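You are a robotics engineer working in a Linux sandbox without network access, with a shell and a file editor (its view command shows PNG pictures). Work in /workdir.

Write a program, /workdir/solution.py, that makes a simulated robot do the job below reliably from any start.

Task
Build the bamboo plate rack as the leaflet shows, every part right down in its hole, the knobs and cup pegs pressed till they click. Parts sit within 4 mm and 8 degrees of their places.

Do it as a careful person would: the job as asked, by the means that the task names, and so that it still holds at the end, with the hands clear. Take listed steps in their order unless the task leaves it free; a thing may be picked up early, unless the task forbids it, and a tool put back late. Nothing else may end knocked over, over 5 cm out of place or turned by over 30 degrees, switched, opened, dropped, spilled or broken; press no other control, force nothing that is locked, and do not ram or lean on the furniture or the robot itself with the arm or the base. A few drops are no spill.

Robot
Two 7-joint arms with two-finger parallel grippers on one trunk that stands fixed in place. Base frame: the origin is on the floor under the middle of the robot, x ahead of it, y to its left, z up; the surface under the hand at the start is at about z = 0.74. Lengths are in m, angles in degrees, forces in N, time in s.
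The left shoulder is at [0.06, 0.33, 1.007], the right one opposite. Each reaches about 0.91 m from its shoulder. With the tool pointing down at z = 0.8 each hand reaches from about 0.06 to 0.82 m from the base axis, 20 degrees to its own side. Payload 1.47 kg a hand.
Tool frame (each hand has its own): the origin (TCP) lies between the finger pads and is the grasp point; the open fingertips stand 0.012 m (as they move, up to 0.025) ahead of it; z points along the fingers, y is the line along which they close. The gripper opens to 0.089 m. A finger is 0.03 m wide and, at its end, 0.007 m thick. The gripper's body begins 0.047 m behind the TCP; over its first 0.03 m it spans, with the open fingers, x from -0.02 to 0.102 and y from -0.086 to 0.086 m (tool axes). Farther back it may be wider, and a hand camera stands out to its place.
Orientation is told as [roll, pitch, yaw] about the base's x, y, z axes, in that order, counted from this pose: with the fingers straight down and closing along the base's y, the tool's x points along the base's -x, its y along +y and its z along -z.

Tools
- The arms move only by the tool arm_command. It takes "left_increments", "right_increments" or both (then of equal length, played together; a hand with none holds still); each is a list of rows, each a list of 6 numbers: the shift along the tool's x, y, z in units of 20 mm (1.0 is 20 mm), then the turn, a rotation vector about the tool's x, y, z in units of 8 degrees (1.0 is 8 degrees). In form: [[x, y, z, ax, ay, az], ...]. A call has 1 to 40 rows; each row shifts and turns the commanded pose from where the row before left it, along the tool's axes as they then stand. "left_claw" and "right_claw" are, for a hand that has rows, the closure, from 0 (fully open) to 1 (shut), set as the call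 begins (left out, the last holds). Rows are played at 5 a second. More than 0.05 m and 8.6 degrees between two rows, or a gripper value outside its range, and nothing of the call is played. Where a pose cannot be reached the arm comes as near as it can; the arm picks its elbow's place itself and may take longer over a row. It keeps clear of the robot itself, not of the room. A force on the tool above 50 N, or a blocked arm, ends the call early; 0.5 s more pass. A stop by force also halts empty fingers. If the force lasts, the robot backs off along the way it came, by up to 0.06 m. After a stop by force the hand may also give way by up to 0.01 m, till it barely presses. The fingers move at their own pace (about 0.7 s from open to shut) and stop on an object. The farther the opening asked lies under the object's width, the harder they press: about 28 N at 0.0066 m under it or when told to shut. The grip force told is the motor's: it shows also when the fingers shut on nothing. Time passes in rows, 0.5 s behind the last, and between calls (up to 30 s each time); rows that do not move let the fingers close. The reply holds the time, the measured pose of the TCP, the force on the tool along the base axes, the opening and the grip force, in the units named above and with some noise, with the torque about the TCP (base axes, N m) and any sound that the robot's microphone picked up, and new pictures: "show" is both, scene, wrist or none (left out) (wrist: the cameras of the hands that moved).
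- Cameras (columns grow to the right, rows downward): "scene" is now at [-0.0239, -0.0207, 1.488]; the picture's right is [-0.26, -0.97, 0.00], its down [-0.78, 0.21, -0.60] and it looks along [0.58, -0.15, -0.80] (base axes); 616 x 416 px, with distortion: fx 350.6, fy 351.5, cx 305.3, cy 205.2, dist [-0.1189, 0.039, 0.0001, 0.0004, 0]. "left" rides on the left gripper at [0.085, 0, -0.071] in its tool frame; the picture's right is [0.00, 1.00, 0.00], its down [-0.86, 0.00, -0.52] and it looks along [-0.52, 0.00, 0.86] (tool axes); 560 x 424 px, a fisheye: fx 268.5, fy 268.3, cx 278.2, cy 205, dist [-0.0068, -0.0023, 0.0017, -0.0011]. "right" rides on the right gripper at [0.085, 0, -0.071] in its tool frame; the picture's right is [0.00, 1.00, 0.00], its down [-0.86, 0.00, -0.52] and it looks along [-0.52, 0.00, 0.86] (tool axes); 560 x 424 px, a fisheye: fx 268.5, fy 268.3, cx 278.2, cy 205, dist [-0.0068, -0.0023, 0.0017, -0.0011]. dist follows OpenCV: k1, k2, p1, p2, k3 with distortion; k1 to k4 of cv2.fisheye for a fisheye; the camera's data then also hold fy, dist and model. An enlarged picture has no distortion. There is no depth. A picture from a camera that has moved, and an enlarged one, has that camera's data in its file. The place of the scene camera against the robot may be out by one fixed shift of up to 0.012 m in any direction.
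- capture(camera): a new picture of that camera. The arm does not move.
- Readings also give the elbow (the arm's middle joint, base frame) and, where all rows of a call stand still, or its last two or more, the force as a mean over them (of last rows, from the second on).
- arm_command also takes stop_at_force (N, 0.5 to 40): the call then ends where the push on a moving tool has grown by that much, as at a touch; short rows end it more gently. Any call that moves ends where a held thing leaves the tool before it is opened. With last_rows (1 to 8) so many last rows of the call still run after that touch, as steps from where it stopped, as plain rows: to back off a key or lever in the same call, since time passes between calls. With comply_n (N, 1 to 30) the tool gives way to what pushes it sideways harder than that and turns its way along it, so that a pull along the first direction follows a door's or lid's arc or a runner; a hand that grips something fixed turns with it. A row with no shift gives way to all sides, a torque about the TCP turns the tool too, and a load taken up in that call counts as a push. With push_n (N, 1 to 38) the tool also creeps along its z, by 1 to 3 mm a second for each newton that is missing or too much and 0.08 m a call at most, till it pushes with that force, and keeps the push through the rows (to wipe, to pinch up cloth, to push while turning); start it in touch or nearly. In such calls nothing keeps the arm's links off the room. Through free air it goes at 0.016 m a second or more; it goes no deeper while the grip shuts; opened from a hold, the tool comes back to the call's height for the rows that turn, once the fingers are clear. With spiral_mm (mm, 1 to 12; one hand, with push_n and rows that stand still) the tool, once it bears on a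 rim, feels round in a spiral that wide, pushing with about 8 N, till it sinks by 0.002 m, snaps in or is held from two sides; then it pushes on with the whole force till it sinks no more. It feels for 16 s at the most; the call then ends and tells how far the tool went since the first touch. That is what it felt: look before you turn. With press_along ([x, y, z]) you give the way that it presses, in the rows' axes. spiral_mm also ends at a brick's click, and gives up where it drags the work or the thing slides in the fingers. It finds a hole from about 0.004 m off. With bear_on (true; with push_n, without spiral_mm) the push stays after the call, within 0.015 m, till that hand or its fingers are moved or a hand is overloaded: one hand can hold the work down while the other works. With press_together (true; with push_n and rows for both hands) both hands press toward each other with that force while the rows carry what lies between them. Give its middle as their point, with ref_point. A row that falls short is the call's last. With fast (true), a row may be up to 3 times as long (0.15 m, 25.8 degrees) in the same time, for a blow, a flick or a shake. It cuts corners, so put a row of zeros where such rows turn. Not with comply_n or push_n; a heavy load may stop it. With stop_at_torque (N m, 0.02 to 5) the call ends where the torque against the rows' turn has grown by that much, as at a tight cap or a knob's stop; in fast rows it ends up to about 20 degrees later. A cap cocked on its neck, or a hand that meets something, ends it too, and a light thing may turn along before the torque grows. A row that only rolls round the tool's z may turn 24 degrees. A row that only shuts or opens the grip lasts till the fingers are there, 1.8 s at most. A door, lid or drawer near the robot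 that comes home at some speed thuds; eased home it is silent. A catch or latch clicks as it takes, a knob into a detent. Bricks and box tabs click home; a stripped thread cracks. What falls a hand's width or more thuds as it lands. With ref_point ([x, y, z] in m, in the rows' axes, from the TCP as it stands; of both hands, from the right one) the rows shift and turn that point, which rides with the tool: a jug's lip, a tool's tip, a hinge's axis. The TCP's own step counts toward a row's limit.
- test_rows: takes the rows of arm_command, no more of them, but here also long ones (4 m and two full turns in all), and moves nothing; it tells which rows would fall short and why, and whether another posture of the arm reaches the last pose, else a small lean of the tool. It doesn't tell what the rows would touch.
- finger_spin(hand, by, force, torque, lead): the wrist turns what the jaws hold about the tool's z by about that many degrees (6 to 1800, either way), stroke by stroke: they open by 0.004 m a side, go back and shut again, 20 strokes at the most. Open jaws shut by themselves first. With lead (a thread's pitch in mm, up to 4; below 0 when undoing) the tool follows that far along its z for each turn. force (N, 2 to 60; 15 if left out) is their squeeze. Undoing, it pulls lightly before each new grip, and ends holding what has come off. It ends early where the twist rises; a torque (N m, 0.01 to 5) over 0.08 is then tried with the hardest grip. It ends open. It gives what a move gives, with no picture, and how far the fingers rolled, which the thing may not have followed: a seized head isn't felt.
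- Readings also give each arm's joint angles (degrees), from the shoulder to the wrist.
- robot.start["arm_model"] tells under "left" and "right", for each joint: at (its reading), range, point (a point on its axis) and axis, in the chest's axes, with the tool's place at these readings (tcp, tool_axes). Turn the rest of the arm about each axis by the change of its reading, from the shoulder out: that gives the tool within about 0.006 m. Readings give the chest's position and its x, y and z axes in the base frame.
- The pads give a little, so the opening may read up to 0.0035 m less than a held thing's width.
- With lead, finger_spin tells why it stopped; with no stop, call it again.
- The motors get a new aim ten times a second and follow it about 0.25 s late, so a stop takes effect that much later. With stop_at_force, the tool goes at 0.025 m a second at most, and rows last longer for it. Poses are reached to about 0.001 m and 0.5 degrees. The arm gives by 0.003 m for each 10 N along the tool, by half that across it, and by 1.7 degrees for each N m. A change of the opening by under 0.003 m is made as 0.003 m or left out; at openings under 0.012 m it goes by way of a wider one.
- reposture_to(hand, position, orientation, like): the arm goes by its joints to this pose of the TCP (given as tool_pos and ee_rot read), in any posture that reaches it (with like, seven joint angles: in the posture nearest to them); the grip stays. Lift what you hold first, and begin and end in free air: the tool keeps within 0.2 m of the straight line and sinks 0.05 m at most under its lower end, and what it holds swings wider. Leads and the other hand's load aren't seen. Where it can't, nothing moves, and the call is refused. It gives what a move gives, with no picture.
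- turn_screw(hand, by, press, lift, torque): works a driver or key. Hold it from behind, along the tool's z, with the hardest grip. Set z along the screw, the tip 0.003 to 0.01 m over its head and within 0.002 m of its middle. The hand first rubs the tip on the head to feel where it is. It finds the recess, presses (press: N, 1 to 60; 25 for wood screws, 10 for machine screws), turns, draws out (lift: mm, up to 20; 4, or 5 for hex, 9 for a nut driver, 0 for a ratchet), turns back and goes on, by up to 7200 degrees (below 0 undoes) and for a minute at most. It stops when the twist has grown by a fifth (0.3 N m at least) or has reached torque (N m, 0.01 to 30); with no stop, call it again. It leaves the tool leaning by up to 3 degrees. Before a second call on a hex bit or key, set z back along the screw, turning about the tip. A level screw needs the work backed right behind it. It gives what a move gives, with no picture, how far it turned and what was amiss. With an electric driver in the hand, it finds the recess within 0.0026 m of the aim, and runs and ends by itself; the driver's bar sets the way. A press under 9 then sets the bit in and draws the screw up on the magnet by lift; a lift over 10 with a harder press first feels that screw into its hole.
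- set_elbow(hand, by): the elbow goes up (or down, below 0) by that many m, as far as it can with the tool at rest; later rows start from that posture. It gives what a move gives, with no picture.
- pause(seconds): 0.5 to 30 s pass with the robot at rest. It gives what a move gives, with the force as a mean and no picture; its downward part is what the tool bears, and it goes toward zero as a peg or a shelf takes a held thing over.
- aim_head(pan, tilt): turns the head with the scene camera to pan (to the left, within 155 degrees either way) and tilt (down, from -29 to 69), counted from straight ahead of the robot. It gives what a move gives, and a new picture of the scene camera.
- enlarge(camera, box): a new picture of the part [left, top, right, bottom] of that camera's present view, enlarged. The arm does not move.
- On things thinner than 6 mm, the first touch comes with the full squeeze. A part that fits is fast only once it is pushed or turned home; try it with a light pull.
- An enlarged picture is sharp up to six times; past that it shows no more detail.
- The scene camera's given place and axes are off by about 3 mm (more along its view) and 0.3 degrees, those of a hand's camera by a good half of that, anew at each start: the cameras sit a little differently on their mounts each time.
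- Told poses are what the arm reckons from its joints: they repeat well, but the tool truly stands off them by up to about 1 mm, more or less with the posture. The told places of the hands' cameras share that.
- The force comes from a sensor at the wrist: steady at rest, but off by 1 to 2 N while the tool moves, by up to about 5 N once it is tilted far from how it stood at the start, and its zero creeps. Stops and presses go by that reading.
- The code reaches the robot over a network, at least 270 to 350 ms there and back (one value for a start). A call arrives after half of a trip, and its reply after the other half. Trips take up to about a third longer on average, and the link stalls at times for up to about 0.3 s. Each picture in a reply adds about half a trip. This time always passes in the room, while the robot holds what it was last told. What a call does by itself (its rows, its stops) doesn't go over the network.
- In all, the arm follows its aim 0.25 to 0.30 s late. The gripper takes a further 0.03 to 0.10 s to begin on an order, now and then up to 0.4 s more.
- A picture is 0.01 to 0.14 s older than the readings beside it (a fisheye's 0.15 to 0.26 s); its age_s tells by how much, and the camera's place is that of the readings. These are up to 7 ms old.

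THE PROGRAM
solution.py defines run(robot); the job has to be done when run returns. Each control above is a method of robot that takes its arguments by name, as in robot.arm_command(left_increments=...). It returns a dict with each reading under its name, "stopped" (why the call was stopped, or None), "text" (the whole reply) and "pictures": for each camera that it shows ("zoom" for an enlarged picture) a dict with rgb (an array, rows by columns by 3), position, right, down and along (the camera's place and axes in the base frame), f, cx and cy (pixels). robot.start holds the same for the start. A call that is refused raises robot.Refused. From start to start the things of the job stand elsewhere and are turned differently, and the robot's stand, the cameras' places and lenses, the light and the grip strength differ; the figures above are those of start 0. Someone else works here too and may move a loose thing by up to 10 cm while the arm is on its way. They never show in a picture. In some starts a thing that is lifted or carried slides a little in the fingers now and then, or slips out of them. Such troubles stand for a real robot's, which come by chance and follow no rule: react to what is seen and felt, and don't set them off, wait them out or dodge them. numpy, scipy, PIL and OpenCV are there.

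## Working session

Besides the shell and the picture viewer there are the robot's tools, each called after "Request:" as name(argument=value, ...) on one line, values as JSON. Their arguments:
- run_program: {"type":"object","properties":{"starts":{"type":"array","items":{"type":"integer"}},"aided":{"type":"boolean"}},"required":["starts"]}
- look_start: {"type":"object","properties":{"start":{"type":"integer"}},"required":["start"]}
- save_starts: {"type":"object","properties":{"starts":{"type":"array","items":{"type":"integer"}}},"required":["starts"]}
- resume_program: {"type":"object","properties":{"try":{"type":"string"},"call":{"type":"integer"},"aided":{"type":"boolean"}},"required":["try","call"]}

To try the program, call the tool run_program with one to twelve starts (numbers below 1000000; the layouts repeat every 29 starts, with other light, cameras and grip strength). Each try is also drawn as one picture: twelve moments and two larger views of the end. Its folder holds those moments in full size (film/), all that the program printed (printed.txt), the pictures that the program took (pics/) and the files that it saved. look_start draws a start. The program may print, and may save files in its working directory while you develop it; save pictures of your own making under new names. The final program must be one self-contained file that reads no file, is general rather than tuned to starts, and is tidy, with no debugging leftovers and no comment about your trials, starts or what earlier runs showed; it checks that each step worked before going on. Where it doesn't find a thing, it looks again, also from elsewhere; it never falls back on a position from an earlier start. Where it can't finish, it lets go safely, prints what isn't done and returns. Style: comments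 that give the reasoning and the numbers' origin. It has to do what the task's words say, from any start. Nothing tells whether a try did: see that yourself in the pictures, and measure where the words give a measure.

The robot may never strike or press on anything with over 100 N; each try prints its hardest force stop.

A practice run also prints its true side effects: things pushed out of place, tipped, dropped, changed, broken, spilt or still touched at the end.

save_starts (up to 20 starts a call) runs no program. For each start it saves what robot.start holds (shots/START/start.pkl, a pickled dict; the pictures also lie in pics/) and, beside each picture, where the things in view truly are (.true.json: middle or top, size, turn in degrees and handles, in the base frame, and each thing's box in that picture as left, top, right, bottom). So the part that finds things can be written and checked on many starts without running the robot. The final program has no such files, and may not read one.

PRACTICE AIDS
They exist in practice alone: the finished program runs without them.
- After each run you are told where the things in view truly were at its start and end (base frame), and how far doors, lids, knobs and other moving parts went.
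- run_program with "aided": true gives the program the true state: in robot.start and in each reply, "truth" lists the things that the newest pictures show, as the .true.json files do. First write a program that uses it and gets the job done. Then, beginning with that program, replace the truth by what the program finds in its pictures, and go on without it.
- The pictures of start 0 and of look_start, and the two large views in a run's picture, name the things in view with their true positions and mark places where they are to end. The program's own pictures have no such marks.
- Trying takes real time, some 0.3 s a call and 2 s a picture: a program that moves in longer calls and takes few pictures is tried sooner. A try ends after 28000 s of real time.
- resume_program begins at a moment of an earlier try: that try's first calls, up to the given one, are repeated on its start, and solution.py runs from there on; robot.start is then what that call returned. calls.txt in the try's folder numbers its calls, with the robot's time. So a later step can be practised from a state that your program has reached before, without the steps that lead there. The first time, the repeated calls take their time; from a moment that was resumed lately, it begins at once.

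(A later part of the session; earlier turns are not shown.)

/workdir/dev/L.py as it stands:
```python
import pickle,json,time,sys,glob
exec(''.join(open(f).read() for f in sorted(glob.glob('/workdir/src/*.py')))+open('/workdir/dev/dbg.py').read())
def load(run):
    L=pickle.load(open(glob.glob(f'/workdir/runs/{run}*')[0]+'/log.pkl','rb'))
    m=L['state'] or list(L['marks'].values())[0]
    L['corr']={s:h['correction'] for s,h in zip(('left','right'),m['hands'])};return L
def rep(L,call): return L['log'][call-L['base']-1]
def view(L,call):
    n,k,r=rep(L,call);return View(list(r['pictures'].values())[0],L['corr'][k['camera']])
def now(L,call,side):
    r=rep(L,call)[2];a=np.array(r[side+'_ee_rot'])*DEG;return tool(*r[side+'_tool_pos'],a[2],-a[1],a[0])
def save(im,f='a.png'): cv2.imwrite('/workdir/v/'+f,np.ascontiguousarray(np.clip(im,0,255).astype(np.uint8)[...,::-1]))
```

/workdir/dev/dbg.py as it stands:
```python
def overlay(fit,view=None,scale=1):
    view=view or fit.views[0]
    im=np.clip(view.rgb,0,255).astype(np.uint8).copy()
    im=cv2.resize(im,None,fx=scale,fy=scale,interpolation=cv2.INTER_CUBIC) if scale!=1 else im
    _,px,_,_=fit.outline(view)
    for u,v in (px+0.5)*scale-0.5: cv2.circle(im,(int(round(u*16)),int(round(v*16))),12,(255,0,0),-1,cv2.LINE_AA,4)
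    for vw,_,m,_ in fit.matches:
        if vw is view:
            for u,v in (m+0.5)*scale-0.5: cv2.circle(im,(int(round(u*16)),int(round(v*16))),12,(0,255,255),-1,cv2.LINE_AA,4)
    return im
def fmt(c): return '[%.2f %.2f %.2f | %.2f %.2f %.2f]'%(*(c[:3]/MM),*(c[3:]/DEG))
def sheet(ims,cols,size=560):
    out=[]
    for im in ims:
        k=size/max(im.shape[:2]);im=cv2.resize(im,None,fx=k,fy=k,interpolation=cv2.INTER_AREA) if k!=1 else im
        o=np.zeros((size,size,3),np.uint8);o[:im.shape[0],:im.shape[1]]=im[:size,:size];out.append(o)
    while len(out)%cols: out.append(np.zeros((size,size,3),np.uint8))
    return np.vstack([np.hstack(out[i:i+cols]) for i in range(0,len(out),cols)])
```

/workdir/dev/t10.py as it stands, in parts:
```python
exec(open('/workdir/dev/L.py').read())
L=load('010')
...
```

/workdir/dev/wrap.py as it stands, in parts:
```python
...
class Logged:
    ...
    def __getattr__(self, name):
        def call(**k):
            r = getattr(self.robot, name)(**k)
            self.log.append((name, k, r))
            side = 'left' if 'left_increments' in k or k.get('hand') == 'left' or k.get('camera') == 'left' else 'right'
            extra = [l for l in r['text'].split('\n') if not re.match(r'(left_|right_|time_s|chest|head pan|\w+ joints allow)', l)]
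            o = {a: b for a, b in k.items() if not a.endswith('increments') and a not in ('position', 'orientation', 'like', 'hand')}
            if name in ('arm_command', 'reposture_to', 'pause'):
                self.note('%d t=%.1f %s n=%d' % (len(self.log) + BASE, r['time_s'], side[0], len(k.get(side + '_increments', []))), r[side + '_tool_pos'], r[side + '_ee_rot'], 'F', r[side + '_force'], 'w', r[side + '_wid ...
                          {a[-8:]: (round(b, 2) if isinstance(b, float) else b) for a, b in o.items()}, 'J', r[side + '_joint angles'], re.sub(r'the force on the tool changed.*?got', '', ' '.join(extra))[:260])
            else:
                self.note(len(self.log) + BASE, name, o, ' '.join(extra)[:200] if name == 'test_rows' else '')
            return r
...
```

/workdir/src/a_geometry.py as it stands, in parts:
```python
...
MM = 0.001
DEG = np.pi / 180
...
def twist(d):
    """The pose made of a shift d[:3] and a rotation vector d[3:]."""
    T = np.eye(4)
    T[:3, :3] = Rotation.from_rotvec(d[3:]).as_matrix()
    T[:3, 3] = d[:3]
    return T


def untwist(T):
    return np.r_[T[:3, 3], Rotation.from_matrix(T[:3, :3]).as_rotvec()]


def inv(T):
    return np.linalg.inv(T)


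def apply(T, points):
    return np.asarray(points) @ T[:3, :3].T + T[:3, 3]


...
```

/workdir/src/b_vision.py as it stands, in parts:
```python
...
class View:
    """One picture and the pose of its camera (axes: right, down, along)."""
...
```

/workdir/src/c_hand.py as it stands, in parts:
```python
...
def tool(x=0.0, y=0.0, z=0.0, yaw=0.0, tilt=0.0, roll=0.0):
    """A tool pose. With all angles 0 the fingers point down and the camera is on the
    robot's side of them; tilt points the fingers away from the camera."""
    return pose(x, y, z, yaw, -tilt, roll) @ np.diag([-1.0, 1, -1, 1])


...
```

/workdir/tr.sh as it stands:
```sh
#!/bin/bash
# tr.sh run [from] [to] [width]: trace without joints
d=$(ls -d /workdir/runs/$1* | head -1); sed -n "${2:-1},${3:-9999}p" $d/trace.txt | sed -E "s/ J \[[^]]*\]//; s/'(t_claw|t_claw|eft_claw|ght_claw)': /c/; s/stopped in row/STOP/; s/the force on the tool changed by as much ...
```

Request:
run_program(starts=[1,2,3,4], aided=true)

```text
start 1: the program ran to its end; ended at 376 s after 195 calls; force stops 0; side effects: none; picture: runs/013_start1/film.png
truly, at the start (base frame, m): plate rack frame middle [0.474, -0.018, 0.758], turned -87.0 degrees; plate hoop middle [0.405, 0.231, 0.791], turned 12.0 degrees; plate hoop middle [0.445, 0.239, 0.791], turned 12.0 degrees; plate hoop middle [0.484, 0.247, 0.791], turned 12.0 degrees; plate hoop middle [0.523, 0.256, 0.791], turned 12.0 degrees; plate hoop middle [0.562, 0.264, 0.791], turned 12.0 degrees; plate hoop middle [0.601, 0.272, 0.791], turned 12.0 degrees; plate hoop middle [0.64, 0.28, 0.791], turned 12.0 degrees; cup rail middle [0.286, 0.009, 0.748], turned -89.0 degrees; rack post middle [0.559, -0.246, 0.813], turned -84.0 degrees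; rack post middle [0.565, -0.306, 0.813], turned -84.0 degrees; spoon pot middle [0.358, -0.419, 0.782], turned 60.0 degrees; post knob middle [0.305, -0.219, 0.751], turned 109.0 degrees; post knob middle [0.3, -0.315, 0.751], turned -170.0 degrees; cup peg middle [0.499, -0.253, 0.787], turned -84.0 degrees; cup peg middle [0.505, -0.312, 0.787], turned -84.0 degrees
truly, at the end (base frame, m): plate rack frame middle [0.471, -0.017, 0.758], turned -86.0 degrees; plate hoop middle [0.446, -0.089, 0.807], turned 94.0 degrees; plate hoop middle [0.444, -0.053, 0.807], turned -86.0 degrees; plate hoop middle [0.441, -0.017, 0.807], turned -86.0 degrees; plate hoop middle [0.439, 0.019, 0.807], turned -86.0 degrees; plate hoop middle [0.436, 0.055, 0.807], turned -86.0 degrees; plate hoop middle [0.439, 0.091, 0.818], turned -90.0 degrees; plate hoop middle [0.431, 0.127, 0.807], turned -86.0 degrees; cup rail middle [0.286, 0.009, 0.748], turned -89.0 degrees; rack post middle [0.559, -0.246, 0.813], turned -84.0 degrees; rack post middle [0.565, -0.306, 0.813], turned -84.0 degrees; spoon pot middle [0.449, -0.147, 0.802], turned 168.0 degrees; post knob middle [0.305, -0.219, 0.751], turned 109.0 degrees; post knob middle [0.3, -0.315, 0.751], turned -170.0 degrees; cup peg middle [0.499, -0.253, 0.787], turned -84.0 degrees; cup peg middle [0.505, -0.312, 0.787], turned -84.0 degrees
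frame 0.81
leaflet 0.55
rail 0.85
stand 0.57
stand 0.70
knob 0.70
knob 0.59
pot 0.74
hoop: 17.9 mm over its seat
  10 N: 17.9 mm over its seat
  spiral: 2.0 mm over its seat [-0.98 2.27 2.03 | 0.96 -0.22 0.17]
hoop: 2.3 mm over its seat
  10 N: 2.1 mm over its seat
hoop: 17.1 mm over its seat
  10 N: 2.2 mm over its seat
hoop: 17.4 mm over its seat
  10 N: 17.0 mm over its seat
  spiral: 2.3 mm over its seat [3.00 -0.41 2.28 | 0.60 -0.75 0.83]
hoop: 17.7 mm over its seat
  10 N: 17.7 mm over its seat
  spiral: 1.2 mm over its seat [2.32 2.72 1.19 | 1.35 -0.54 0.36]
hoop: 17.8 mm over its seat
  10 N: 17.0 mm over its seat
  spiral: 7.7 mm over its seat [5.10 -1.77 7.74 | 0.09 0.62 -1.45]
hoop: 17.2 mm over its seat
  10 N: 2.6 mm over its seat
pot: 2.8 mm over its seat
  10 N: 2.9 mm over its seat

start 2: the program ran to its end; ended at 387 s after 196 calls; force stops 0; side effects: none; picture: runs/013_start2/film.png
truly, at the start (base frame, m): plate rack frame middle [0.546, -0.121, 0.758], turned -90.0 degrees; plate hoop middle [0.352, 0.189, 0.791], turned -5.0 degrees; plate hoop middle [0.392, 0.186, 0.791], turned -5.0 degrees; plate hoop middle [0.432, 0.182, 0.791], turned -5.0 degrees; plate hoop middle [0.472, 0.179, 0.791], turned -5.0 degrees; plate hoop middle [0.512, 0.175, 0.791], turned -5.0 degrees; plate hoop middle [0.552, 0.172, 0.791], turned -5.0 degrees; plate hoop middle [0.592, 0.168, 0.791], turned -5.0 degrees; cup rail middle [0.378, -0.116, 0.748], turned 73.0 degrees; rack post middle [0.604, -0.375, 0.813], turned -96.0 degrees; rack post middle [0.598, -0.435, 0.813], turned -96.0 degrees; spoon pot middle [0.462, -0.523, 0.782], turned -54.0 degrees; post knob middle [0.33, -0.33, 0.751], turned 85.0 degrees; post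 knob middle [0.399, -0.435, 0.751], turned 102.0 degrees; cup peg middle [0.544, -0.369, 0.787], turned -96.0 degrees; cup peg middle [0.538, -0.429, 0.787], turned -96.0 degrees
truly, at the end (base frame, m): plate rack frame middle [0.546, -0.121, 0.758], turned -90.0 degrees; plate hoop middle [0.517, -0.191, 0.807], turned -90.0 degrees; plate hoop middle [0.516, -0.155, 0.807], turned -90.0 degrees; plate hoop middle [0.516, -0.121, 0.807], turned -90.0 degrees; plate hoop middle [0.515, -0.083, 0.807], turned -89.0 degrees; plate hoop middle [0.516, -0.049, 0.807], turned -90.0 degrees; plate hoop middle [0.514, 0.025, 0.807], turned -90.0 degrees; plate hoop middle [0.515, -0.011, 0.807], turned 90.0 degrees; cup rail middle [0.378, -0.116, 0.748], turned 73.0 degrees; rack post middle [0.604, -0.375, 0.813], turned -96.0 degrees; rack post middle [0.598, -0.435, 0.813], turned -96.0 degrees; spoon pot middle [0.517, -0.249, 0.802], turned 66.0 degrees; post knob middle [0.33, -0.33, 0.751], turned 85.0 degrees; post knob middle [0.399, -0.435, 0.751], turned 102.0 degrees; cup peg middle [0.544, -0.369, 0.787], turned -96.0 degrees; cup peg middle [0.538, -0.429, 0.787], turned -96.0 degrees
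frame 0.77
leaflet 0.60
rail 0.88
stand 0.59
stand 0.65
knob 0.84
knob 0.76
pot 0.66
hoop: 1.9 mm over its seat
  10 N: 1.7 mm over its seat
hoop: 1.3 mm over its seat
hoop: 17.6 mm over its seat
  10 N: 17.5 mm over its seat
  spiral: 0.7 mm over its seat [-0.23 -4.82 0.76 | -0.37 0.02 0.27]
hoop: 16.7 mm over its seat
  10 N: 1.4 mm over its seat
hoop: 17.7 mm over its seat
  10 N: 17.6 mm over its seat
  spiral: -0.2 mm over its seat [-0.00 -4.82 -0.23 | 0.03 -0.22 0.33]
hoop: 17.5 mm over its seat
  10 N: 17.3 mm over its seat
  spiral: 1.8 mm over its seat [3.97 1.70 1.80 | 0.85 0.43 0.75]
hoop: 2.4 mm over its seat
  10 N: 2.3 mm over its seat
pot: 2.6 mm over its seat
  10 N: 2.6 mm over its seat

start 3: the program ran to its end; ended at 386 s after 196 calls; force stops 0; side effects: none; picture: runs/013_start3/film.png
truly, at the start (base frame, m): plate rack frame middle [0.55, -0.032, 0.758], turned -94.0 degrees; plate hoop middle [0.547, 0.294, 0.791], turned -8.0 degrees; plate hoop middle [0.586, 0.289, 0.791], turned -8.0 degrees; plate hoop middle [0.626, 0.283, 0.791], turned -8.0 degrees; plate hoop middle [0.666, 0.278, 0.791], turned -8.0 degrees; plate hoop middle [0.705, 0.272, 0.791], turned -8.0 degrees; plate hoop middle [0.745, 0.267, 0.791], turned -8.0 degrees; plate hoop middle [0.784, 0.261, 0.791], turned -8.0 degrees; cup rail middle [0.401, 0.01, 0.748], turned -94.0 degrees; rack post middle [0.65, -0.307, 0.813], turned -98.0 degrees; rack post middle [0.642, -0.367, 0.813], turned -98.0 degrees; spoon pot middle [0.438, -0.375, 0.782], turned -98.0 degrees; post knob middle [0.435, -0.243, 0.751], turned -22.0 degrees; post knob middle [0.408, -0.311, 0.751], turned -146.0 degrees; cup peg middle [0.591, -0.299, 0.787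], turned -98.0 degrees; cup peg middle [0.583, -0.359, 0.787], turned -98.0 degrees
truly, at the end (base frame, m): plate rack frame middle [0.545, -0.031, 0.758], turned -93.0 degrees; plate hoop middle [0.512, -0.099, 0.807], turned -93.0 degrees; plate hoop middle [0.514, -0.063, 0.807], turned -93.0 degrees; plate hoop middle [0.515, -0.027, 0.807], turned -93.0 degrees; plate hoop middle [0.517, 0.009, 0.807], turned -93.0 degrees; plate hoop middle [0.519, 0.045, 0.807], turned -93.0 degrees; plate hoop middle [0.525, 0.08, 0.817], turned -97.0 degrees; plate hoop middle [0.521, 0.117, 0.807], turned -93.0 degrees; cup rail middle [0.401, 0.01, 0.748], turned -94.0 degrees; rack post middle [0.65, -0.307, 0.813], turned -98.0 degrees; rack post middle [0.642, -0.367, 0.813], turned -98.0 degrees; spoon pot middle [0.509, -0.157, 0.802], turned -70.0 degrees; post knob middle [0.435, -0.243, 0.751], turned -22.0 degrees; post knob middle [0.408, -0.311, 0.751], turned -146.0 degrees; cup peg middle [0.591, -0.299, 0.787], turned -98.0 degrees; cup peg middle [0.583, -0.359, 0.787], turned -98.0 degrees
frame 0.74
leaflet 0.65
rail 0.85
stand 0.38
stand 0.68
knob 0.69
knob 0.62
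pot 0.77
hoop: 1.6 mm over its seat
  10 N: 1.1 mm over its seat
hoop: -2.5 mm over its seat
hoop: 18.7 mm over its seat
  10 N: 18.4 mm over its seat
  spiral: 1.5 mm over its seat [-1.76 -4.47 1.52 | -0.29 -1.58 0.81]
hoop: 17.3 mm over its seat
  10 N: 16.6 mm over its seat
  spiral: 1.7 mm over its seat [2.19 -1.00 1.73 | 0.07 -0.59 0.74]
hoop: 17.6 mm over its seat
  10 N: 17.2 mm over its seat
  spiral: 1.8 mm over its seat [2.15 -0.08 1.82 | 0.89 -0.47 0.00]
hoop: 18.0 mm over its seat
  10 N: 14.5 mm over its seat
  spiral: 9.6 mm over its seat [10.00 -1.33 9.59 | -0.42 0.39 -0.58]
hoop: 2.1 mm over its seat
  10 N: 2.2 mm over its seat
pot: 2.0 mm over its seat
  10 N: 2.0 mm over its seat

start 4: the program ran to its end; ended at 398 s after 197 calls; force stops 0; side effects: none; picture: runs/013_start4/film.png
truly, at the start (base frame, m): plate rack frame middle [0.526, -0.104, 0.758], turned -83.0 degrees; plate hoop middle [0.383, 0.195, 0.791], turned -6.0 degrees; plate hoop middle [0.423, 0.191, 0.791], turned -6.0 degrees; plate hoop middle [0.463, 0.186, 0.791], turned -6.0 degrees; plate hoop middle [0.503, 0.182, 0.791], turned -6.0 degrees; plate hoop middle [0.542, 0.178, 0.791], turned -6.0 degrees; plate hoop middle [0.582, 0.174, 0.791], turned -6.0 degrees; plate hoop middle [0.622, 0.17, 0.791], turned -6.0 degrees; cup rail middle [0.365, -0.13, 0.748], turned -90.0 degrees; rack post middle [0.624, -0.397, 0.813], turned -104.0 degrees; rack post middle [0.609, -0.455, 0.813], turned -104.0 degrees; spoon pot middle [0.361, -0.393, 0.782], turned 90.0 degrees; post knob middle [0.428, -0.322, 0.751], turned 179.0 degrees; post knob middle [0.422, -0.482, 0.751], turned 68.0 degrees; cup peg middle [0.566, -0.382, 0.787],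 turned -104.0 degrees; cup peg middle [0.551, -0.44, 0.787], turned -104.0 degrees
truly, at the end (base frame, m): plate rack frame middle [0.526, -0.104, 0.758], turned -83.0 degrees; plate hoop middle [0.504, -0.177, 0.807], turned -83.0 degrees; plate hoop middle [0.5, -0.141, 0.807], turned -83.0 degrees; plate hoop middle [0.496, -0.106, 0.807], turned -83.0 degrees; plate hoop middle [0.491, -0.072, 0.807], turned -83.0 degrees; plate hoop middle [0.489, -0.052, 0.815], turned -83.0 degrees; plate hoop middle [0.479, 0.038, 0.807], turned 97.0 degrees; plate hoop middle [0.486, 0.006, 0.823], turned 97.0 degrees; cup rail middle [0.365, -0.13, 0.748], turned -90.0 degrees; rack post middle [0.624, -0.397, 0.813], turned -104.0 degrees; rack post middle [0.609, -0.455, 0.813], turned -104.0 degrees; spoon pot middle [0.511, -0.235, 0.802], turned 142.0 degrees; post knob middle [0.428, -0.322, 0.751], turned 179.0 degrees; post knob middle [0.422, -0.482, 0.751], turned 68.0 degrees; cup peg middle [0.566, -0.382, 0.787], turned -104.0 degrees; cup peg middle [0.551, -0.44, 0.787], turned -104.0 degrees
frame 0.72
leaflet 0.52
rail 0.82
stand 0.59
stand 0.66
knob 0.72
knob 0.68
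pot 0.75
hoop: 1.8 mm over its seat
  10 N: 2.0 mm over its seat
hoop: 2.1 mm over its seat
  10 N: 1.9 mm over its seat
hoop: 16.5 mm over its seat
  10 N: 16.3 mm over its seat
  spiral: 1.1 mm over its seat [-0.31 -3.70 1.07 | 0.40 -0.05 0.24]
hoop: 17.4 mm over its seat
  10 N: 17.2 mm over its seat
  spiral: 2.5 mm over its seat [2.16 -1.76 2.50 | 0.01 -0.00 0.83]
hoop: 17.6 mm over its seat
  10 N: 17.1 mm over its seat
  spiral: 15.4 mm over its seat [1.46 -3.23 15.49 | -0.53 -0.39 0.20]
hoop: 18.3 mm over its seat
  10 N: 18.1 mm over its seat
  spiral: 16.0 mm over its seat [3.08 0.74 15.99 | -0.40 -0.25 0.21]
hoop: 16.2 mm over its seat
  10 N: 1.6 mm over its seat
pot: 3.0 mm over its seat
  10 N: 3.0 mm over its seat
```

```bash
cd /workdir; ./tr.sh 013_start1 1 400 190 | sed -n '/==== step 9/,/==== step 12/p' | grep -v "enlarge\| n=0 "; for s in 1 2 3 4; do grep correction runs/013_start$s/trace.txt;  grep -h spiral_ runs/013_start$s/trace.txt | sed -E 's/.*J \[[^]]*\]//' ; grep -h "l_mm" runs/013_start$s/trace.txt | sed -E 's/.*J \[[^]]*\]//' | cut -c1-260; done
```

```text
==== step 9 hoop call 36
      miss [0.73 0.43 -0.14 | 0.20 0.10 0.02]
38 t=71.8 l n=3 [0.4015,0.231,0.8778] [12.1,0.0,-78.0] F [0.0,0.0,-0.2] w 0.0255 0.0 c0.71 
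    fit_039_7_sight wood [-0.15 0.94 -0.20 | 0.05 0.16 -0.20] sp [0.16 0.26 0.26 | 0.13 0.08 0.05] sup 0.98 sw -0.06 n=216 0.4s
40 t=73.8 l n=1 [0.401,0.2313,0.8694] [12.1,0.0,-78.0] F [0.0,-0.1,-0.1] w 0.0255 0.1 c0.71 
41 t=75.7 l n=5 [0.4016,0.231,0.847] [12.1,0.0,-78.0] F [-0.3,0.2,-0.4] w 0.0255 0.1 at_force: 5,c0.71 
42 t=77.6 l n=3 [0.4017,0.2309,0.8482] [11.6,0.2,-78.1] F [-0.5,0.9,2.6] w 0.0081 28.0 c1.0 
43 t=80.1 l n=8 [0.4022,0.2309,0.8788] [11.7,0.2,-78.0] F [-0.1,0.0,-0.2] w 0.0081 28.4 c1.0 
    fit_044_8_fit_in_hand wood [0.09 0.26 0.12 | -0.13 -0.25 0.14] sp [0.14 0.06 0.17 | 0.05 0.09 0.11] sup 0.98 sw -0.11 n=167 0.0s
    fit_044_9_fit_in_hand wood [-0.02 0.27 1.14 | -0.11 -0.50 0.00] sp [0.24 0.06 0.38 | 0.05 0.13 0.13] sup 0.98 sw -0.08 n=162 0.1s
45 t=82.5 l n=2 [0.4017,0.2315,0.9353] [11.6,0.2,-78.0] F [-0.1,-0.4,-0.4] w 0.0081 28.1 c1.0 
48 t=91.2 l n=4 [0.447,-0.0906,0.8938] [11.8,0.1,2.8] F [0.6,0.1,0.1] w 0.0081 27.7 c1.0 
    fit_049_10_fit_in_hand wood [-0.40 0.86 -0.15 | -0.10 -0.48 0.17] sp [0.15 0.08 0.18 | 0.08 0.12 0.15] sup 0.88 sw -0.12 n=135 0.1s
    fit_049_11_fit_in_hand wood [-4.03 0.73 7.13 | 0.14 0.40 0.28] sp [0.33 0.11 0.48 | 0.07 0.18 0.18] sup 0.79 sw 0.16 n=123 0.1s
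    fit_049_12_put hole [0.26 -0.35 0.29 | 0.14 0.02 0.01] sp [0.04 0.03 0.07 | 0.05 0.05 0.02] sup 0.97 sw -0.25 n=348 0.0s
50 t=93.5 l n=3 [0.4479,-0.0916,0.8832] [12.2,-0.1,2.8] F [0.3,0.0,0.1] w 0.0081 28.0 c1.0 
51 t=95.4 l n=14 [0.4474,-0.092,0.8794] [12.1,0.0,2.8] F [-0.1,-0.9,0.5] w 0.0081 28.1 at_force: 4,c1.0 STOP 5 (left hand): 
52 t=97.3 l n=16 [0.4476,-0.0922,0.8794] [12.1,0.0,2.8] F [-0.2,-0.9,0.7] w 0.0081 27.5 at_force: 10,c1.0 STOP 5 (left hand): 
53 t=102.4 l n=2 [0.4463,-0.0912,0.8635] [13.1,-0.2,3.0] F [0.4,0.7,0.7] w 0.0081 28.2 push_n: 10,piral_mm: 4,ss_along: [-0.00031016143395046566,-0.21030795176765307,0.9776351411560344],c1.0
54 t=104.1 l n=3 [0.4461,-0.092,0.8637] [13.1,-0.2,3.0] F [0.6,0.1,0.4] w 0.0185 0.0 c0.8 
55 t=106.2 l n=6 [0.4468,-0.0917,0.8942] [13.1,-0.2,3.0] F [0.3,0.1,0.2] w 0.0185 0.1 c0.8 
    fit_056_13_put wood [0.01 -0.25 0.05 | -0.23 0.14 0.17] sp [0.43 0.19 0.65 | 0.12 0.30 0.09] sup 0.79 sw -0.02 n=154 0.1s
==== step 10 hoop call 56
57 t=108.6 l n=1 [0.4467,-0.0918,0.8963] [13.1,-0.3,3.0] F [0.3,-0.1,0.3] w 0.0185 0.1 c0.8 
59 t=112.7 l n=3 [0.4401,0.2397,0.8779] [-11.8,0.0,101.7] F [-0.2,0.1,0.0] w 0.0265 0.1 c0.71 
    fit_060_14_sight wood [0.14 -1.03 -0.11 | -0.06 0.02 -0.16] sp [0.07 0.29 0.26 | 0.14 0.06 0.04] sup 1.00 sw -0.08 n=225 0.5s
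61 t=114.8 l n=1 [0.4405,0.2386,0.8698] [-11.8,0.0,101.7] F [-0.1,-0.3,-0.1] w 0.0265 0.1 c0.71 
62 t=116.7 l n=5 [0.441,0.2383,0.8469] [-11.7,0.0,101.8] F [-0.1,0.1,-0.1] w 0.0265 0.2 at_force: 5,c0.71 
63 t=118.4 l n=3 [0.4409,0.2383,0.8472] [-11.8,0.0,101.7] F [-0.2,0.0,0.0] w 0.0081 27.9 c1.0 
64 t=120.9 l n=8 [0.4411,0.2381,0.8788] [-11.8,0.0,101.7] F [0.0,-0.2,-0.5] w 0.0075 28.2 c1.0 
    fit_065_15_fit_in_hand wood [-0.25 0.25 -0.02 | 0.20 -0.39 0.18] sp [0.14 0.08 0.19 | 0.05 0.11 0.15] sup 0.98 sw -0.08 n=157 0.1s
    fit_065_16_fit_in_hand wood [-0.90 0.30 1.32 | 0.17 -0.33 0.16] sp [0.30 0.08 0.28 | 0.06 0.17 0.17] sup 1.00 sw -0.02 n=149 0.1s
66 t=123.2 l n=2 [0.4408,0.2386,0.9165] [-11.9,0.1,101.7] F [-0.1,-0.1,-0.2] w 0.0075 28.4 c1.0 
69 t=128.5 l n=3 [0.445,-0.0493,0.8944] [-11.8,-0.1,3.0] F [-0.3,-0.2,-0.3] w 0.0075 27.9 c1.0 
    fit_070_17_fit_in_hand wood [0.02 0.67 0.06 | 0.16 -0.18 0.16] sp [0.15 0.07 0.19 | 0.07 0.12 0.14] sup 0.79 sw -0.04 n=122 0.1s
    fit_070_18_fit_in_hand wood [2.11 0.64 -3.32 | -0.26 2.53 0.09] sp [0.28 0.07 0.45 | 0.07 0.17 0.17] sup 0.76 sw -0.36 n=139 0.1s
    fit_070_19_put hole [-0.48 0.31 -0.51 | 0.12 0.12 -0.04] sp [0.04 0.03 0.09 | 0.04 0.05 0.02] sup 0.96 sw -0.22 n=277 0.0s
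71 t=130.7 l n=3 [0.4444,-0.049,0.883] [-11.9,-0.1,2.9] F [-0.6,-0.1,-0.3] w 0.0075 28.1 c1.0 
72 t=134.1 l n=14 [0.4443,-0.0488,0.8632] [-11.9,0.0,2.8] F [-0.4,-0.4,-0.2] w 0.0075 28.1 at_force: 4,c1.0 STOP 13 (left hand): 
73 t=136.0 l n=9 [0.4448,-0.0496,0.863] [-12.3,0.1,2.8] F [-0.6,-0.9,0.2] w 0.0075 27.5 at_force: 10,c1.0 STOP 5 (left hand): 
74 t=137.7 l n=3 [0.4449,-0.0488,0.8631] [-11.8,0.0,2.8] F [-0.3,-0.2,-0.2] w 0.0185 0.0 c0.8 
75 t=139.8 l n=6 [0.4445,-0.0484,0.8935] [-11.8,0.0,2.9] F [-0.4,0.1,-0.2] w 0.0185 0.2 c0.8 
    fit_076_20_put wood [0.34 0.55 -1.55 | 0.15 0.52 -0.26] sp [0.45 0.17 0.63 | 0.11 0.31 0.10] sup 0.82 sw 0.04 n=154 0.1s
==== step 11 hoop call 76
77 t=142.2 l n=1 [0.4446,-0.0483,0.8967] [-11.8,0.0,2.9] F [-0.4,0.0,-0.2] w 0.0185 0.0 c0.8 
      miss [-0.90 0.38 0.32 | -0.10 0.28 -0.12]
79 t=146.6 l n=3 [0.4801,0.2464,0.8778] [-11.8,0.2,101.6] F [0.0,-0.2,-0.2] w 0.0265 0.0 c0.71 
    fit_080_21_sight wood [-0.26 0.19 -0.07 | -0.04 0.01 -0.01] sp [0.08 0.30 0.26 | 0.14 0.06 0.04] sup 0.99 sw -0.07 n=216 0.3s
81 t=148.5 l n=1 [0.4793,0.2464,0.8693] [-11.8,0.2,101.6] F [0.2,-0.3,0.0] w 0.0265 0.1 c0.71 
82 t=150.4 l n=5 [0.4802,0.247,0.8475] [-11.8,0.2,101.6] F [-0.2,0.0,-0.1] w 0.0265 0.1 at_force: 5,c0.71 
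83 t=152.3 l n=3 [0.4802,0.2469,0.8477] [-11.9,0.2,101.6] F [0.2,0.0,0.0] w 0.0081 27.6 c1.0 
84 t=154.8 l n=8 [0.4797,0.2473,0.879] [-11.9,0.2,101.6] F [-0.2,-0.3,-0.3] w 0.0081 28.3 c1.0 
    fit_085_22_fit_in_hand wood [-0.07 -0.05 0.00 | -0.01 -0.51 -0.04] sp [0.14 0.07 0.18 | 0.05 0.10 0.15] sup 0.98 sw -0.08 n=157 0.0s
    fit_085_23_fit_in_hand wood [-0.18 -0.07 1.20 | -0.05 -0.73 0.17] sp [0.28 0.07 0.32 | 0.06 0.15 0.15] sup 1.00 sw -0.04 n=159 0.1s
86 t=156.9 l n=2 [0.4801,0.2469,0.9169] [-11.9,0.2,101.6] F [-0.1,0.1,-0.3] w 0.0081 27.6 c1.0 
      miss [0.04 -0.62 -0.66 | -0.08 0.16 -0.01]
88 t=161.2 l n=3 [0.4433,-0.0136,0.8943] [-11.8,0.3,2.9] F [-0.6,-0.1,-0.2] w 0.0081 28.0 c1.0 
    fit_089_24_fit_in_hand wood [-0.20 0.84 0.01 | -0.07 -0.43 0.14] sp [0.15 0.06 0.19 | 0.07 0.11 0.12] sup 0.77 sw -0.08 n=122 0.0s
    fit_089_25_fit_in_hand wood [0.96 0.85 -1.86 | -0.59 2.03 -0.07] sp [0.31 0.06 0.31 | 0.08 0.18 0.14] sup 0.75 sw -0.27 n=139 0.1s
    fit_089_26_put hole [0.11 0.24 -0.08 | 0.11 -0.03 -0.03] sp [0.05 0.03 0.10 | 0.06 0.07 0.03] sup 0.92 sw -0.19 n=198 0.0s
90 t=163.5 l n=3 [0.4428,-0.0154,0.8834] [-11.9,-0.1,2.8] F [-0.4,0.1,-0.2] w 0.0081 28.0 c1.0 
91 t=165.4 l n=14 [0.4436,-0.0159,0.8784] [-11.9,0.0,2.9] F [-0.4,0.1,-0.2] w 0.0081 27.8 at_force: 4,c1.0 STOP 5 (left hand): 
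92 t=168.9 l n=16 [0.4436,-0.0171,0.8635] [-12.0,0.0,2.9] F [-0.8,-0.4,0.3] w 0.0081 28.1 at_force: 10,c1.0 STOP 13 (left hand): 
93 t=170.7 l n=3 [0.4435,-0.016,0.8635] [-12.0,0.0,2.9] F [-0.4,-0.2,-0.3] w 0.0185 0.1 c0.8 
94 t=172.8 l n=6 [0.443,-0.0154,0.8933] [-12.0,0.0,2.9] F [-0.5,-0.1,-0.3] w 0.0185 0.0 c0.8 
    fit_095_27_put wood [0.16 0.00 -1.93 | 0.07 0.51 -0.22] sp [0.47 0.18 0.80 | 0.11 0.37 0.10] sup 0.82 sw 0.05 n=142 0.1s
==== step 12 hoop call 95
correction left [-0.19 -1.17 -0.31 | -0.03 0.06 0.04]
correction right [-1.21 -1.70 -3.31 | 0.05 0.03 0.04]
 the left tool went since the first touch: [-0.0012, 0.0012, -0.0157] stopped in row 2 (left hand): it sank and bears again, or is held from two sides; the commanded pose is now the measured one
 the left tool went since the first touch: [0.0013, -0.0008, -0.0148] stopped in row 2 (left hand): it sank and bears again, or is held from two sides; the commanded pose is now the measured one
 the left tool went since the first touch: [-0.0017, 0.001, -0.0162] stopped in row 2 (left hand): it sank and bears again, or is held from two sides; the commanded pose is now the measured one
 the left tool went since the first touch: [0.0041, -0.0026, -0.0091]
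correction left [0.98 0.01 -2.98 | 0.15 -0.07 -0.06]
correction right [-0.35 -1.29 1.46 | 0.10 0.07 0.04]
 the left tool went since the first touch: [-0.0002, -0.0007, -0.0167] stopped in row 2 (left hand): it sank and bears again, or is held from two sides; the commanded pose is now the measured one
 the left tool went since the first touch: [-0.0032, -0.0034, -0.0177] stopped in row 2 (left hand): it sank and bears again, or is held from two sides; the commanded pose is now the measured one
 the left tool went since the first touch: [0.0028, -0.0005, -0.0152] stopped in row 2 (left hand): it sank and bears again, or is held from two sides; the commanded pose is now the measured one
correction left [0.14 2.30 -4.72 | -0.02 0.02 0.01]
correction right [-1.23 0.14 2.24 | 0.00 -0.12 -0.05]
 the left tool went since the first touch: [-0.0053, -0.0006, -0.0008]
 the left tool went since the first touch: [-0.0002, -0.0006, -0.0147] stopped in row 2 (left hand): it sank and bears again, or is held from two sides; the commanded pose is now the measured one
 the left tool went since the first touch: [-0.0013, -0.0007, -0.0153] stopped in row 2 (left hand): it sank and bears again, or is held from two sides; the commanded pose is now the measured one
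 the left tool went since the first touch: [0.0037, -0.0008, -0.0044]
correction left [1.00 -1.62 -0.78 | -0.07 0.03 0.00]
correction right [1.30 -0.71 1.58 | -0.07 0.12 0.05]
 the left tool went since the first touch: [-0.0007, -0.0003, -0.015] stopped in row 2 (left hand): it sank and bears again, or is held from two sides; the commanded pose is now the measured one
 the left tool went since the first touch: [0.0017, -0.0005, -0.0145] stopped in row 2 (left hand): it sank and bears again, or is held from two sides; the commanded pose is now the measured one
 the left tool went since the first touch: [-0.0021, -0.0007, -0.0019]
 the left tool went since the first touch: [0.0003, 0.001, -0.0019]
```

```bash
cd /workdir && cat > dev/t11.py <<'P'
exec(open('/workdir/dev/L.py').read())
def pose_of(r,side):
    a=np.array(r[side+'_ee_rot'])*DEG;return tool(*r[side+'_tool_pos'],a[2],-a[1],a[0])
E=[]
for run in sys.argv[1:]:
  L=load(run);cmd={};seq=[];k0=0
  for i,(n,k,r) in enumerate(L['log']):
    side='left' if 'left_increments' in k or k.get('hand')=='left' or k.get('camera')=='left' else 'right'
    if n=='reposture_to':
        o=np.array(k['orientation'])*DEG;cmd[side]=tool(*k['position'],o[2],-o[1],o[0]);seq=[]
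    elif n=='arm_command' and side in cmd:
        for row in k[side+'_increments']: cmd[side]=cmd[side]@twist(np.array(row)*np.repeat([.02,8*DEG],3))
    if side not in cmd or side+'_tool_pos' not in r: continue
    T=pose_of(r,side);C=cmd[side]
    f=(apply(T,[0,0,.1])-apply(C,[0,0,.1]))/MM;yaw=untwist(T@inv(C))[5]/DEG
    seq.append((n[:4],f[0],f[1],yaw,r[side+'_width']))
    if r.get('stopped'):
        if seq[-1][4]<0.01 and len(seq)>=5: E.append([s[1:4] for s in seq[-5:]]);print(run,i+1,' | '.join('%s %5.2f %5.2f %5.2f'%s[:4] for s in seq[-5:]),'%.4f'%T[2,3])
        del cmd[side]
E=np.array(E);print(np.sqrt((E**2).mean(0)).round(2))
for a in (2,3): print([np.corrcoef(E[:,a,k],E[:,4,k])[0,1].round(2) for k in range(3)])
P
python3 dev/t11.py 013_start1 013_start2 013_start3 013_start4
```

```text
nan/workdir/dev/t11.py:20: RuntimeWarning: Mean of empty slice.
  E=np.array(E);print(np.sqrt((E**2).mean(0)).round(2))
numpy/_core/_methods.py:144: RuntimeWarning: invalid value encountered in scalar divide
  ret = ret.dtype.type(ret / rcount)
Traceback (most recent call last):
  File "/workdir/dev/t11.py", line 21, in <module>
    for a in (2,3): print([np.corrcoef(E[:,a,k],E[:,4,k])[0,1].round(2) for k in range(3)])
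                                       ~^^^^^^^
IndexError: too many indices for array: array is 1-dimensional, but 3 were indexed
```

```bash
cd /workdir && python3 - <<'P'
exec(open('/workdir/dev/L.py').read())
L=load('013_start1')
print(rep(L,49)[2].keys(), rep(L,49)[2]['text'][:600]);print({k:v for k,v in rep(L,49)[2]['pictures']['zoom'].items() if k!='rgb'})
P
sed -i 's/len(seq)>=5: E.append(\[s\[1:4\] for s in seq\[-5:\]\])/len(seq)>=4: E.append([s[1:4] for s in seq[-5:]])/' dev/t11.py
python3 - <<'P'
t=open('/workdir/dev/t11.py').read()
t=t.replace("""    if side not in cmd or side+'_tool_pos' not in r: continue
    T=pose_of(r,side);C=cmd[side]""","""    if side not in cmd: continue
    if side+'_tool_pos' in r: T=pose_of(r,side);w=r[side+'_width']
    else:
        p=L['start'];T=View(list(r['pictures'].values())[0]).told
        if n=='enlarge': continue
        T=T@inv(inv(pose_of(p,side))@View(p['pictures'][side]).told)
    C=cmd[side]""").replace("r[side+'_width']))","w))").replace("seq[-5:]","seq[-4:]").replace("(2,3)","(1,2)").replace("E[:,4,k]","E[:,3,k]")
open('/workdir/dev/t11.py','w').write(t)
P
python3 dev/t11.py 013_start1 013_start2 013_start3 013_start4
```

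```text
dict_keys(['stopped', 'text', '2.06 times; it has an f, cx and cy of its own', 'truth', 'pictures']) 2.06 times; it has an f, cx and cy of its own
{'position': array([ 0.363 , -0.1085,  0.963 ]), 'right': array([-0.0477,  0.9777,  0.2046]), 'down': array([ 0.8608, -0.0637,  0.505 ]), 'along': array([ 0.5067,  0.2001, -0.8385]), 'f': 554.3, 'cx': 366.2, 'cy': 248.3, 'age_s': 0.22}
013_start1 51 repo  0.38 -0.83 -0.12 | arm_ -0.53  0.16 -0.02 | arm_  0.42  0.18 -0.03 | arm_ -0.24 -0.40 -0.03 0.8794
013_start1 72 repo -0.02 -0.12 -0.03 | arm_  0.24  0.56  0.17 | arm_  0.17 -0.62  0.11 | arm_ -0.13 -0.43  0.01 0.8632
013_start1 91 repo -0.45  0.04  0.01 | arm_ -0.31 -0.15  0.11 | arm_ -0.41  0.16  0.04 | arm_  0.25 -0.34  0.14 0.8784
013_start1 110 repo -0.16 -0.87  0.04 | arm_  0.02 -0.25  0.04 | arm_ -0.21  0.28 -0.17 | arm_  0.24 -0.88 -0.27 0.8786
013_start1 130 repo -0.24  0.23  0.03 | arm_  0.10  0.34  0.13 | arm_ -0.04  0.04  0.16 | arm_  0.21 -0.62  0.06 0.8788
013_start1 150 repo -0.35  0.05  0.06 | arm_ -0.42  0.25  0.16 | arm_ -0.13 -0.26 -0.15 | arm_  0.27 -0.66 -0.15 0.8792
013_start1 169 repo -0.13 -0.30  0.25 | arm_  0.27  0.50  0.25 | arm_ -0.04  0.47 -0.03 | arm_  0.65  0.24 -0.03 0.8782
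013_start2 50 repo -0.12 -0.46 -0.16 | arm_ -0.32 -0.05 -0.06 | arm_  0.15  0.28 -0.04 | arm_  0.15 -0.92 -0.04 0.8632
013_start2 70 repo -0.10 -0.55  0.06 | arm_ -0.43 -0.05  0.16 | arm_ -0.00 -0.32  0.04 | arm_  0.10 -0.79  0.14 0.8632
013_start2 89 repo -0.17 -0.34  0.24 | arm_ -0.17  0.46  0.24 | arm_ -0.31 -0.00  0.27 | arm_  0.01 -0.07 -0.23 0.8792
013_start2 110 repo -0.10 -0.43  0.17 | arm_ -0.10  0.44  0.17 | arm_ -0.70  0.71 -0.13 | arm_ -0.16 -0.76 -0.23 0.8786
013_start2 130 repo -0.05 -0.83 -0.03 | arm_ -0.61 -0.33  0.07 | arm_ -0.41 -0.39  0.03 | arm_  0.46 -0.46  0.03 0.8794
013_start2 150 repo  0.11 -0.13  0.13 | arm_ -0.06  0.27  0.23 | arm_ -0.53  0.14  0.15 | arm_  0.09 -0.93  0.15 0.8791
013_start2 170 repo -0.36  0.06 -0.15 | arm_ -0.66  0.13 -0.15 | arm_ -0.77  0.19 -0.20 | arm_  0.23 -1.08 -0.20 0.8636
013_start3 51 repo  1.22  0.29 -0.03 | arm_  0.87 -0.64  0.07 | arm_  0.38 -0.57  0.05 | arm_  0.08 -0.67  0.05 0.8638
013_start3 71 repo  0.04 -0.93  0.05 | arm_ -0.06  0.27  0.05 | arm_  0.55  0.25  0.07 | arm_  0.25 -0.55  0.07 0.8594
013_start3 90 repo  0.38  0.27 -0.13 | arm_  0.41 -0.53 -0.03 | arm_  0.01 -0.33 -0.18 | arm_  0.27 -0.02 -0.08 0.8801
013_start3 110 repo -0.44 -0.91  0.22 | arm_  0.19  0.29  0.32 | arm_ -0.27 -0.35 -0.17 | arm_  0.49 -1.21 -0.27 0.8786
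013_start3 130 repo -0.42 -0.38 -0.16 | arm_ -0.18  0.01 -0.06 | arm_ -0.67 -0.10 -0.10 | arm_ -0.37 -0.10 -0.10 0.8792
013_start3 150 repo -0.41 -0.11 -0.00 | arm_ -0.27 -0.11  0.10 | arm_  0.02 -0.44  0.02 | arm_ -0.05 -0.62  0.02 0.8794
013_start3 170 repo -0.36  0.51  0.02 | arm_ -0.56  0.21  0.02 | arm_  0.29  0.08  0.13 | arm_  0.69 -0.02  0.13 0.8635
013_start4 50 repo  0.33 -0.79  0.17 | arm_  0.18 -0.23  0.27 | arm_  0.19 -0.20  0.24 | arm_  0.61 -0.87  0.24 0.8637
013_start4 70 repo -0.00  0.97  0.24 | arm_  0.17  0.10  0.24 | arm_ -0.32 -0.12  0.24 | arm_ -0.23 -1.07  0.24 0.8637
013_start4 90 repo  0.50  0.29 -0.06 | arm_  0.80 -0.01 -0.06 | arm_  0.03  0.53 -0.06 | arm_  0.06 -0.09 -0.06 0.8788
013_start4 111 repo -0.11 -0.42  0.04 | arm_ -0.18 -0.62  0.14 | arm_  0.09 -0.44  0.13 | arm_  0.68 -1.42  0.03 0.8789
013_start4 132 repo -0.06 -0.25  0.23 | arm_  0.34 -0.45  0.23 | arm_  0.17  0.19  0.20 | arm_  0.07  0.09  0.20 0.8801
013_start4 152 repo -0.15 -0.31 -0.10 | arm_ -0.35 -0.51 -0.10 | arm_ -0.05 -0.44  0.11 | arm_  0.36 -0.78  0.01 0.8802
013_start4 172 repo -0.05 -0.71  0.01 | arm_ -0.55 -0.11  0.01 | arm_  0.27 -0.52  0.02 | arm_ -0.50 -0.44  0.02 0.8785
[[0.35 0.53 0.13]
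 [0.4  0.34 0.16]
 [0.35 0.36 0.14]
 [0.35 0.7  0.14]]
[np.float64(0.02), np.float64(0.14), np.float64(0.21)]
[np.float64(0.11), np.float64(0.24), np.float64(0.71)]
```

```bash
cd /workdir && ./tr.sh 013_start3 1 400 190 | sed -n '/==== step 10/,/==== step 11/p' | grep -v "enlarge"; ./tr.sh 013_start3 1 400 190 | sed -n '/==== step 16/,$p' | grep -v "enlarge"; grep -h "slid\|heard\|left the\|leaves" runs/013*/trace.txt | cut -c1-100
```

```text
==== step 10 hoop call 55
56 t=107.3 l n=1 [0.5159,-0.0964,0.8968] [-12.1,-0.1,-4.2] F [0.0,-0.5,0.2] w 0.0185 0.2 c0.8 
57 t=109.5 l n=0 [0.5826,0.2902,0.8962] [-12.2,0.2,82.0] F [0.3,-0.2,0.2] w 0.0185 0.0  
      miss [-0.91 0.14 0.27 | 0.20 0.14 -0.31]
58 t=111.0 l n=3 [0.5826,0.2892,0.8777] [-12.0,-0.1,81.7] F [0.2,-0.3,0.2] w 0.0265 0.0 c0.71 
    fit_059_14_sight wood [-0.13 0.46 -0.12 | -0.04 0.05 -0.06] sp [0.16 0.26 0.26 | 0.13 0.08 0.05] sup 0.97 sw -0.06 n=208 0.4s
60 t=112.9 l n=1 [0.5829,0.2891,0.8696] [-12.1,-0.1,81.7] F [0.1,-0.3,0.3] w 0.0265 0.1 c0.71 
      miss [0.67 -0.48 0.06 | 0.15 -0.15 -0.00]
61 t=114.8 l n=5 [0.5824,0.2897,0.8475] [-12.0,-0.1,81.7] F [0.3,-0.3,0.2] w 0.0265 0.1 at_force: 5,c0.71 
62 t=116.5 l n=3 [0.5823,0.2897,0.8474] [-12.1,-0.1,81.7] F [0.4,-0.3,0.3] w 0.008 27.5 c1.0 
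63 t=119.0 l n=8 [0.5827,0.2896,0.8789] [-12.1,-0.1,81.7] F [0.3,-0.3,0.0] w 0.0075 27.2 c1.0 
    fit_064_15_fit_in_hand wood [0.02 0.69 0.10 | 0.41 -0.06 0.23] sp [0.14 0.06 0.18 | 0.05 0.10 0.12] sup 0.99 sw -0.03 n=158 0.1s
    fit_064_16_fit_in_hand wood [-0.13 0.65 0.85 | 0.44 -0.11 0.40] sp [0.27 0.07 0.29 | 0.05 0.15 0.15] sup 1.00 sw -0.00 n=157 0.2s
65 t=121.2 l n=2 [0.5823,0.2896,0.9164] [-12.0,-0.1,81.7] F [0.2,-0.5,0.1] w 0.0075 27.7 c1.0 
66 t=122.8 l n=0 [0.5228,0.1159,0.9177] [-10.6,-0.3,39.1] F [0.2,-0.6,0.1] w 0.0075 28.1  
67 t=124.5 l n=0 [0.5183,-0.061,0.9158] [-11.9,0.0,-4.2] F [0.2,-0.6,0.0] w 0.008 27.9  
      miss [-0.12 -0.92 0.49 | -0.05 0.01 -0.05]
68 t=126.0 l n=3 [0.5182,-0.0598,0.8947] [-11.9,0.0,-4.2] F [0.4,-0.6,0.1] w 0.0075 28.5 c1.0 
    fit_069_17_fit_in_hand wood [-0.44 0.72 -0.17 | 0.81 -0.15 0.51] sp [0.16 0.08 0.19 | 0.08 0.12 0.14] sup 0.77 sw 0.04 n=118 0.0s
    fit_069_18_fit_in_hand wood [1.97 0.64 -5.53 | 0.23 2.37 0.23] sp [0.31 0.10 0.57 | 0.07 0.16 0.23] sup 0.78 sw -0.28 n=135 0.1s
    fit_069_19_put hole [-0.07 -0.17 -0.05 | 0.01 0.02 -0.02] sp [0.04 0.03 0.09 | 0.04 0.05 0.02] sup 0.96 sw -0.12 n=261 0.0s
70 t=128.3 l n=3 [0.5188,-0.059,0.8843] [-11.9,0.0,-4.2] F [0.2,-0.3,0.2] w 0.0075 28.1 c1.0 
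71 t=132.0 l n=14 [0.5185,-0.0598,0.8594] [-11.9,0.0,-4.2] F [0.3,-0.6,0.6] w 0.0075 27.2 at_force: 4,c1.0 STOP 14 (left hand): 
72 t=133.7 l n=3 [0.5185,-0.0598,0.8594] [-11.9,0.0,-4.2] F [0.1,-0.4,0.3] w 0.0185 0.1 c0.8 
73 t=135.8 l n=6 [0.5184,-0.0597,0.8896] [-11.9,0.0,-4.2] F [0.2,-0.3,0.4] w 0.0185 0.0 c0.8 
    fit_074_20_put wood [-0.02 0.01 -0.49 | 0.07 -0.01 -0.12] sp [0.43 0.22 0.56 | 0.12 0.29 0.09] sup 0.76 sw -0.01 n=145 0.1s
==== step 11 hoop call 74
==== step 16 pot call 174
175 t=343.4 l n=1 [0.5227,0.1199,0.9127] [11.8,0.0,177.2] F [-0.3,0.2,0.4] w 0.0185 0.0 c0.8 
176 t=347.6 l n=0 [0.3605,0.4399,1.0797] [0.2,0.1,49.8] F [0.1,0.0,0.4] w 0.0185 0.0  
177 t=349.0 l n=3 [0.3606,0.4397,1.0799] [0.2,0.1,49.9] F [0.0,0.2,0.6] w 0.0185 0.2 c0.8 
178 t=355.9 r n=0 [0.4372,-0.3721,0.8549] [-0.2,0.0,29.8] F [-0.1,0.0,0.7] w 0.0887 0.1  
      miss [0.74 0.31 0.19 | 0.20 0.00 0.20]
179 t=357.8 r n=3 [0.4374,-0.3722,0.8552] [-0.3,0.0,29.8] F [-0.4,-0.1,0.7] w 0.068 0.1 c0.23 
    fit_180_56_sight pot [-0.04 -1.84 -0.25 | 0.19 -0.18 -0.00] sp [0.15 0.09 0.23 | 0.05 0.07 0.00] sup 0.83 sw 0.16 n=329 0.1s
181 t=359.6 r n=1 [0.4377,-0.3741,0.8466] [0.2,-0.3,29.8] F [-0.5,0.0,0.3] w 0.068 0.0 c0.23 
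182 t=361.8 r n=7 [0.438,-0.3744,0.816] [0.2,-0.3,29.8] F [0.0,0.1,0.5] w 0.068 0.0 at_force: 5,c0.23 
183 t=363.6 r n=3 [0.4379,-0.3743,0.8161] [0.3,-0.3,29.8] F [-0.3,0.1,0.5] w 0.0488 27.5 c1.0 
184 t=365.4 r n=5 [0.4377,-0.3742,0.8314] [0.2,-0.3,29.8] F [0.1,0.2,-0.9] w 0.0488 28.0 c1.0 
    fit_185_57_fit_in_hand pot [0.09 0.31 0.04 | 0.19 0.08 0.00] sp [0.16 0.04 0.11 | 0.06 0.14 0.20] sup 0.92 sw 0.20 n=182 0.0s
    fit_185_58_fit_in_hand pot [0.34 0.33 -0.13 | 0.23 0.04 0.00] sp [0.57 0.04 0.34 | 0.06 0.32 0.30] sup 0.93 sw 0.13 n=178 0.1s
186 t=367.3 r n=1 [0.4377,-0.374,0.8507] [0.3,-0.3,29.8] F [-0.2,0.0,-0.8] w 0.0488 27.7 c1.0 
187 t=368.7 r n=0 [0.4283,-0.2752,0.8655] [-0.2,0.0,43.7] F [-0.4,0.2,-0.6] w 0.0488 27.9  
188 t=371.0 r n=0 [0.5077,-0.1574,0.877] [-0.1,0.1,56.9] F [-0.2,0.0,-0.6] w 0.0488 28.1  
      miss [1.04 -0.28 0.13 | 0.14 0.08 0.17]
189 t=373.3 r n=3 [0.5079,-0.1564,0.8768] [-0.1,0.1,56.9] F [-0.1,0.2,-0.8] w 0.0488 27.6 c1.0 
    fit_190_59_fit_in_hand pot [-0.02 0.25 -0.26 | 0.27 0.12 0.00] sp [0.15 0.05 0.11 | 0.07 0.12 0.20] sup 0.91 sw 0.26 n=185 0.0s
    fit_190_60_fit_in_hand pot [0.42 0.27 -0.57 | 0.32 -0.00 0.00] sp [0.46 0.05 0.29 | 0.07 0.25 0.30] sup 0.92 sw 0.14 n=190 0.1s
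    fit_190_61_put hole [0.31 0.13 0.11 | 0.04 -0.01 0.20] sp [0.06 0.07 0.15 | 0.06 0.08 0.07] sup 0.81 sw -0.08 n=118 0.0s
191 t=375.8 r n=5 [0.5082,-0.1561,0.8561] [0.0,0.1,57.4] F [-0.1,0.1,-0.4] w 0.0488 28.2 c1.0 
192 t=379.2 r n=14 [0.5087,-0.1559,0.8362] [0.0,0.1,57.4] F [-0.5,0.3,0.7] w 0.0488 28.3 at_force: 4,c1.0 STOP 13 (right hand): 
193 t=381.0 r n=8 [0.5088,-0.1559,0.8362] [0.0,0.1,57.4] F [-0.2,0.5,0.4] w 0.0488 27.5 at_force: 10,c1.0 STOP 5 (right hand): 
194 t=382.7 r n=3 [0.5088,-0.1559,0.8362] [0.0,0.1,57.4] F [-0.2,0.3,0.2] w 0.0605 0.0 c0.32 
195 t=385.0 r n=7 [0.5078,-0.1564,0.875] [0.0,0.1,57.4] F [0.0,0.4,0.2] w 0.0605 0.0 c0.32 
    fit_196_62_put pot [-0.04 -0.14 2.84 | 0.01 0.09 0.00] sp [0.24 0.37 0.39 | 0.16 0.11 0.30] sup 0.98 sw 0.11 n=233 0.0s
```

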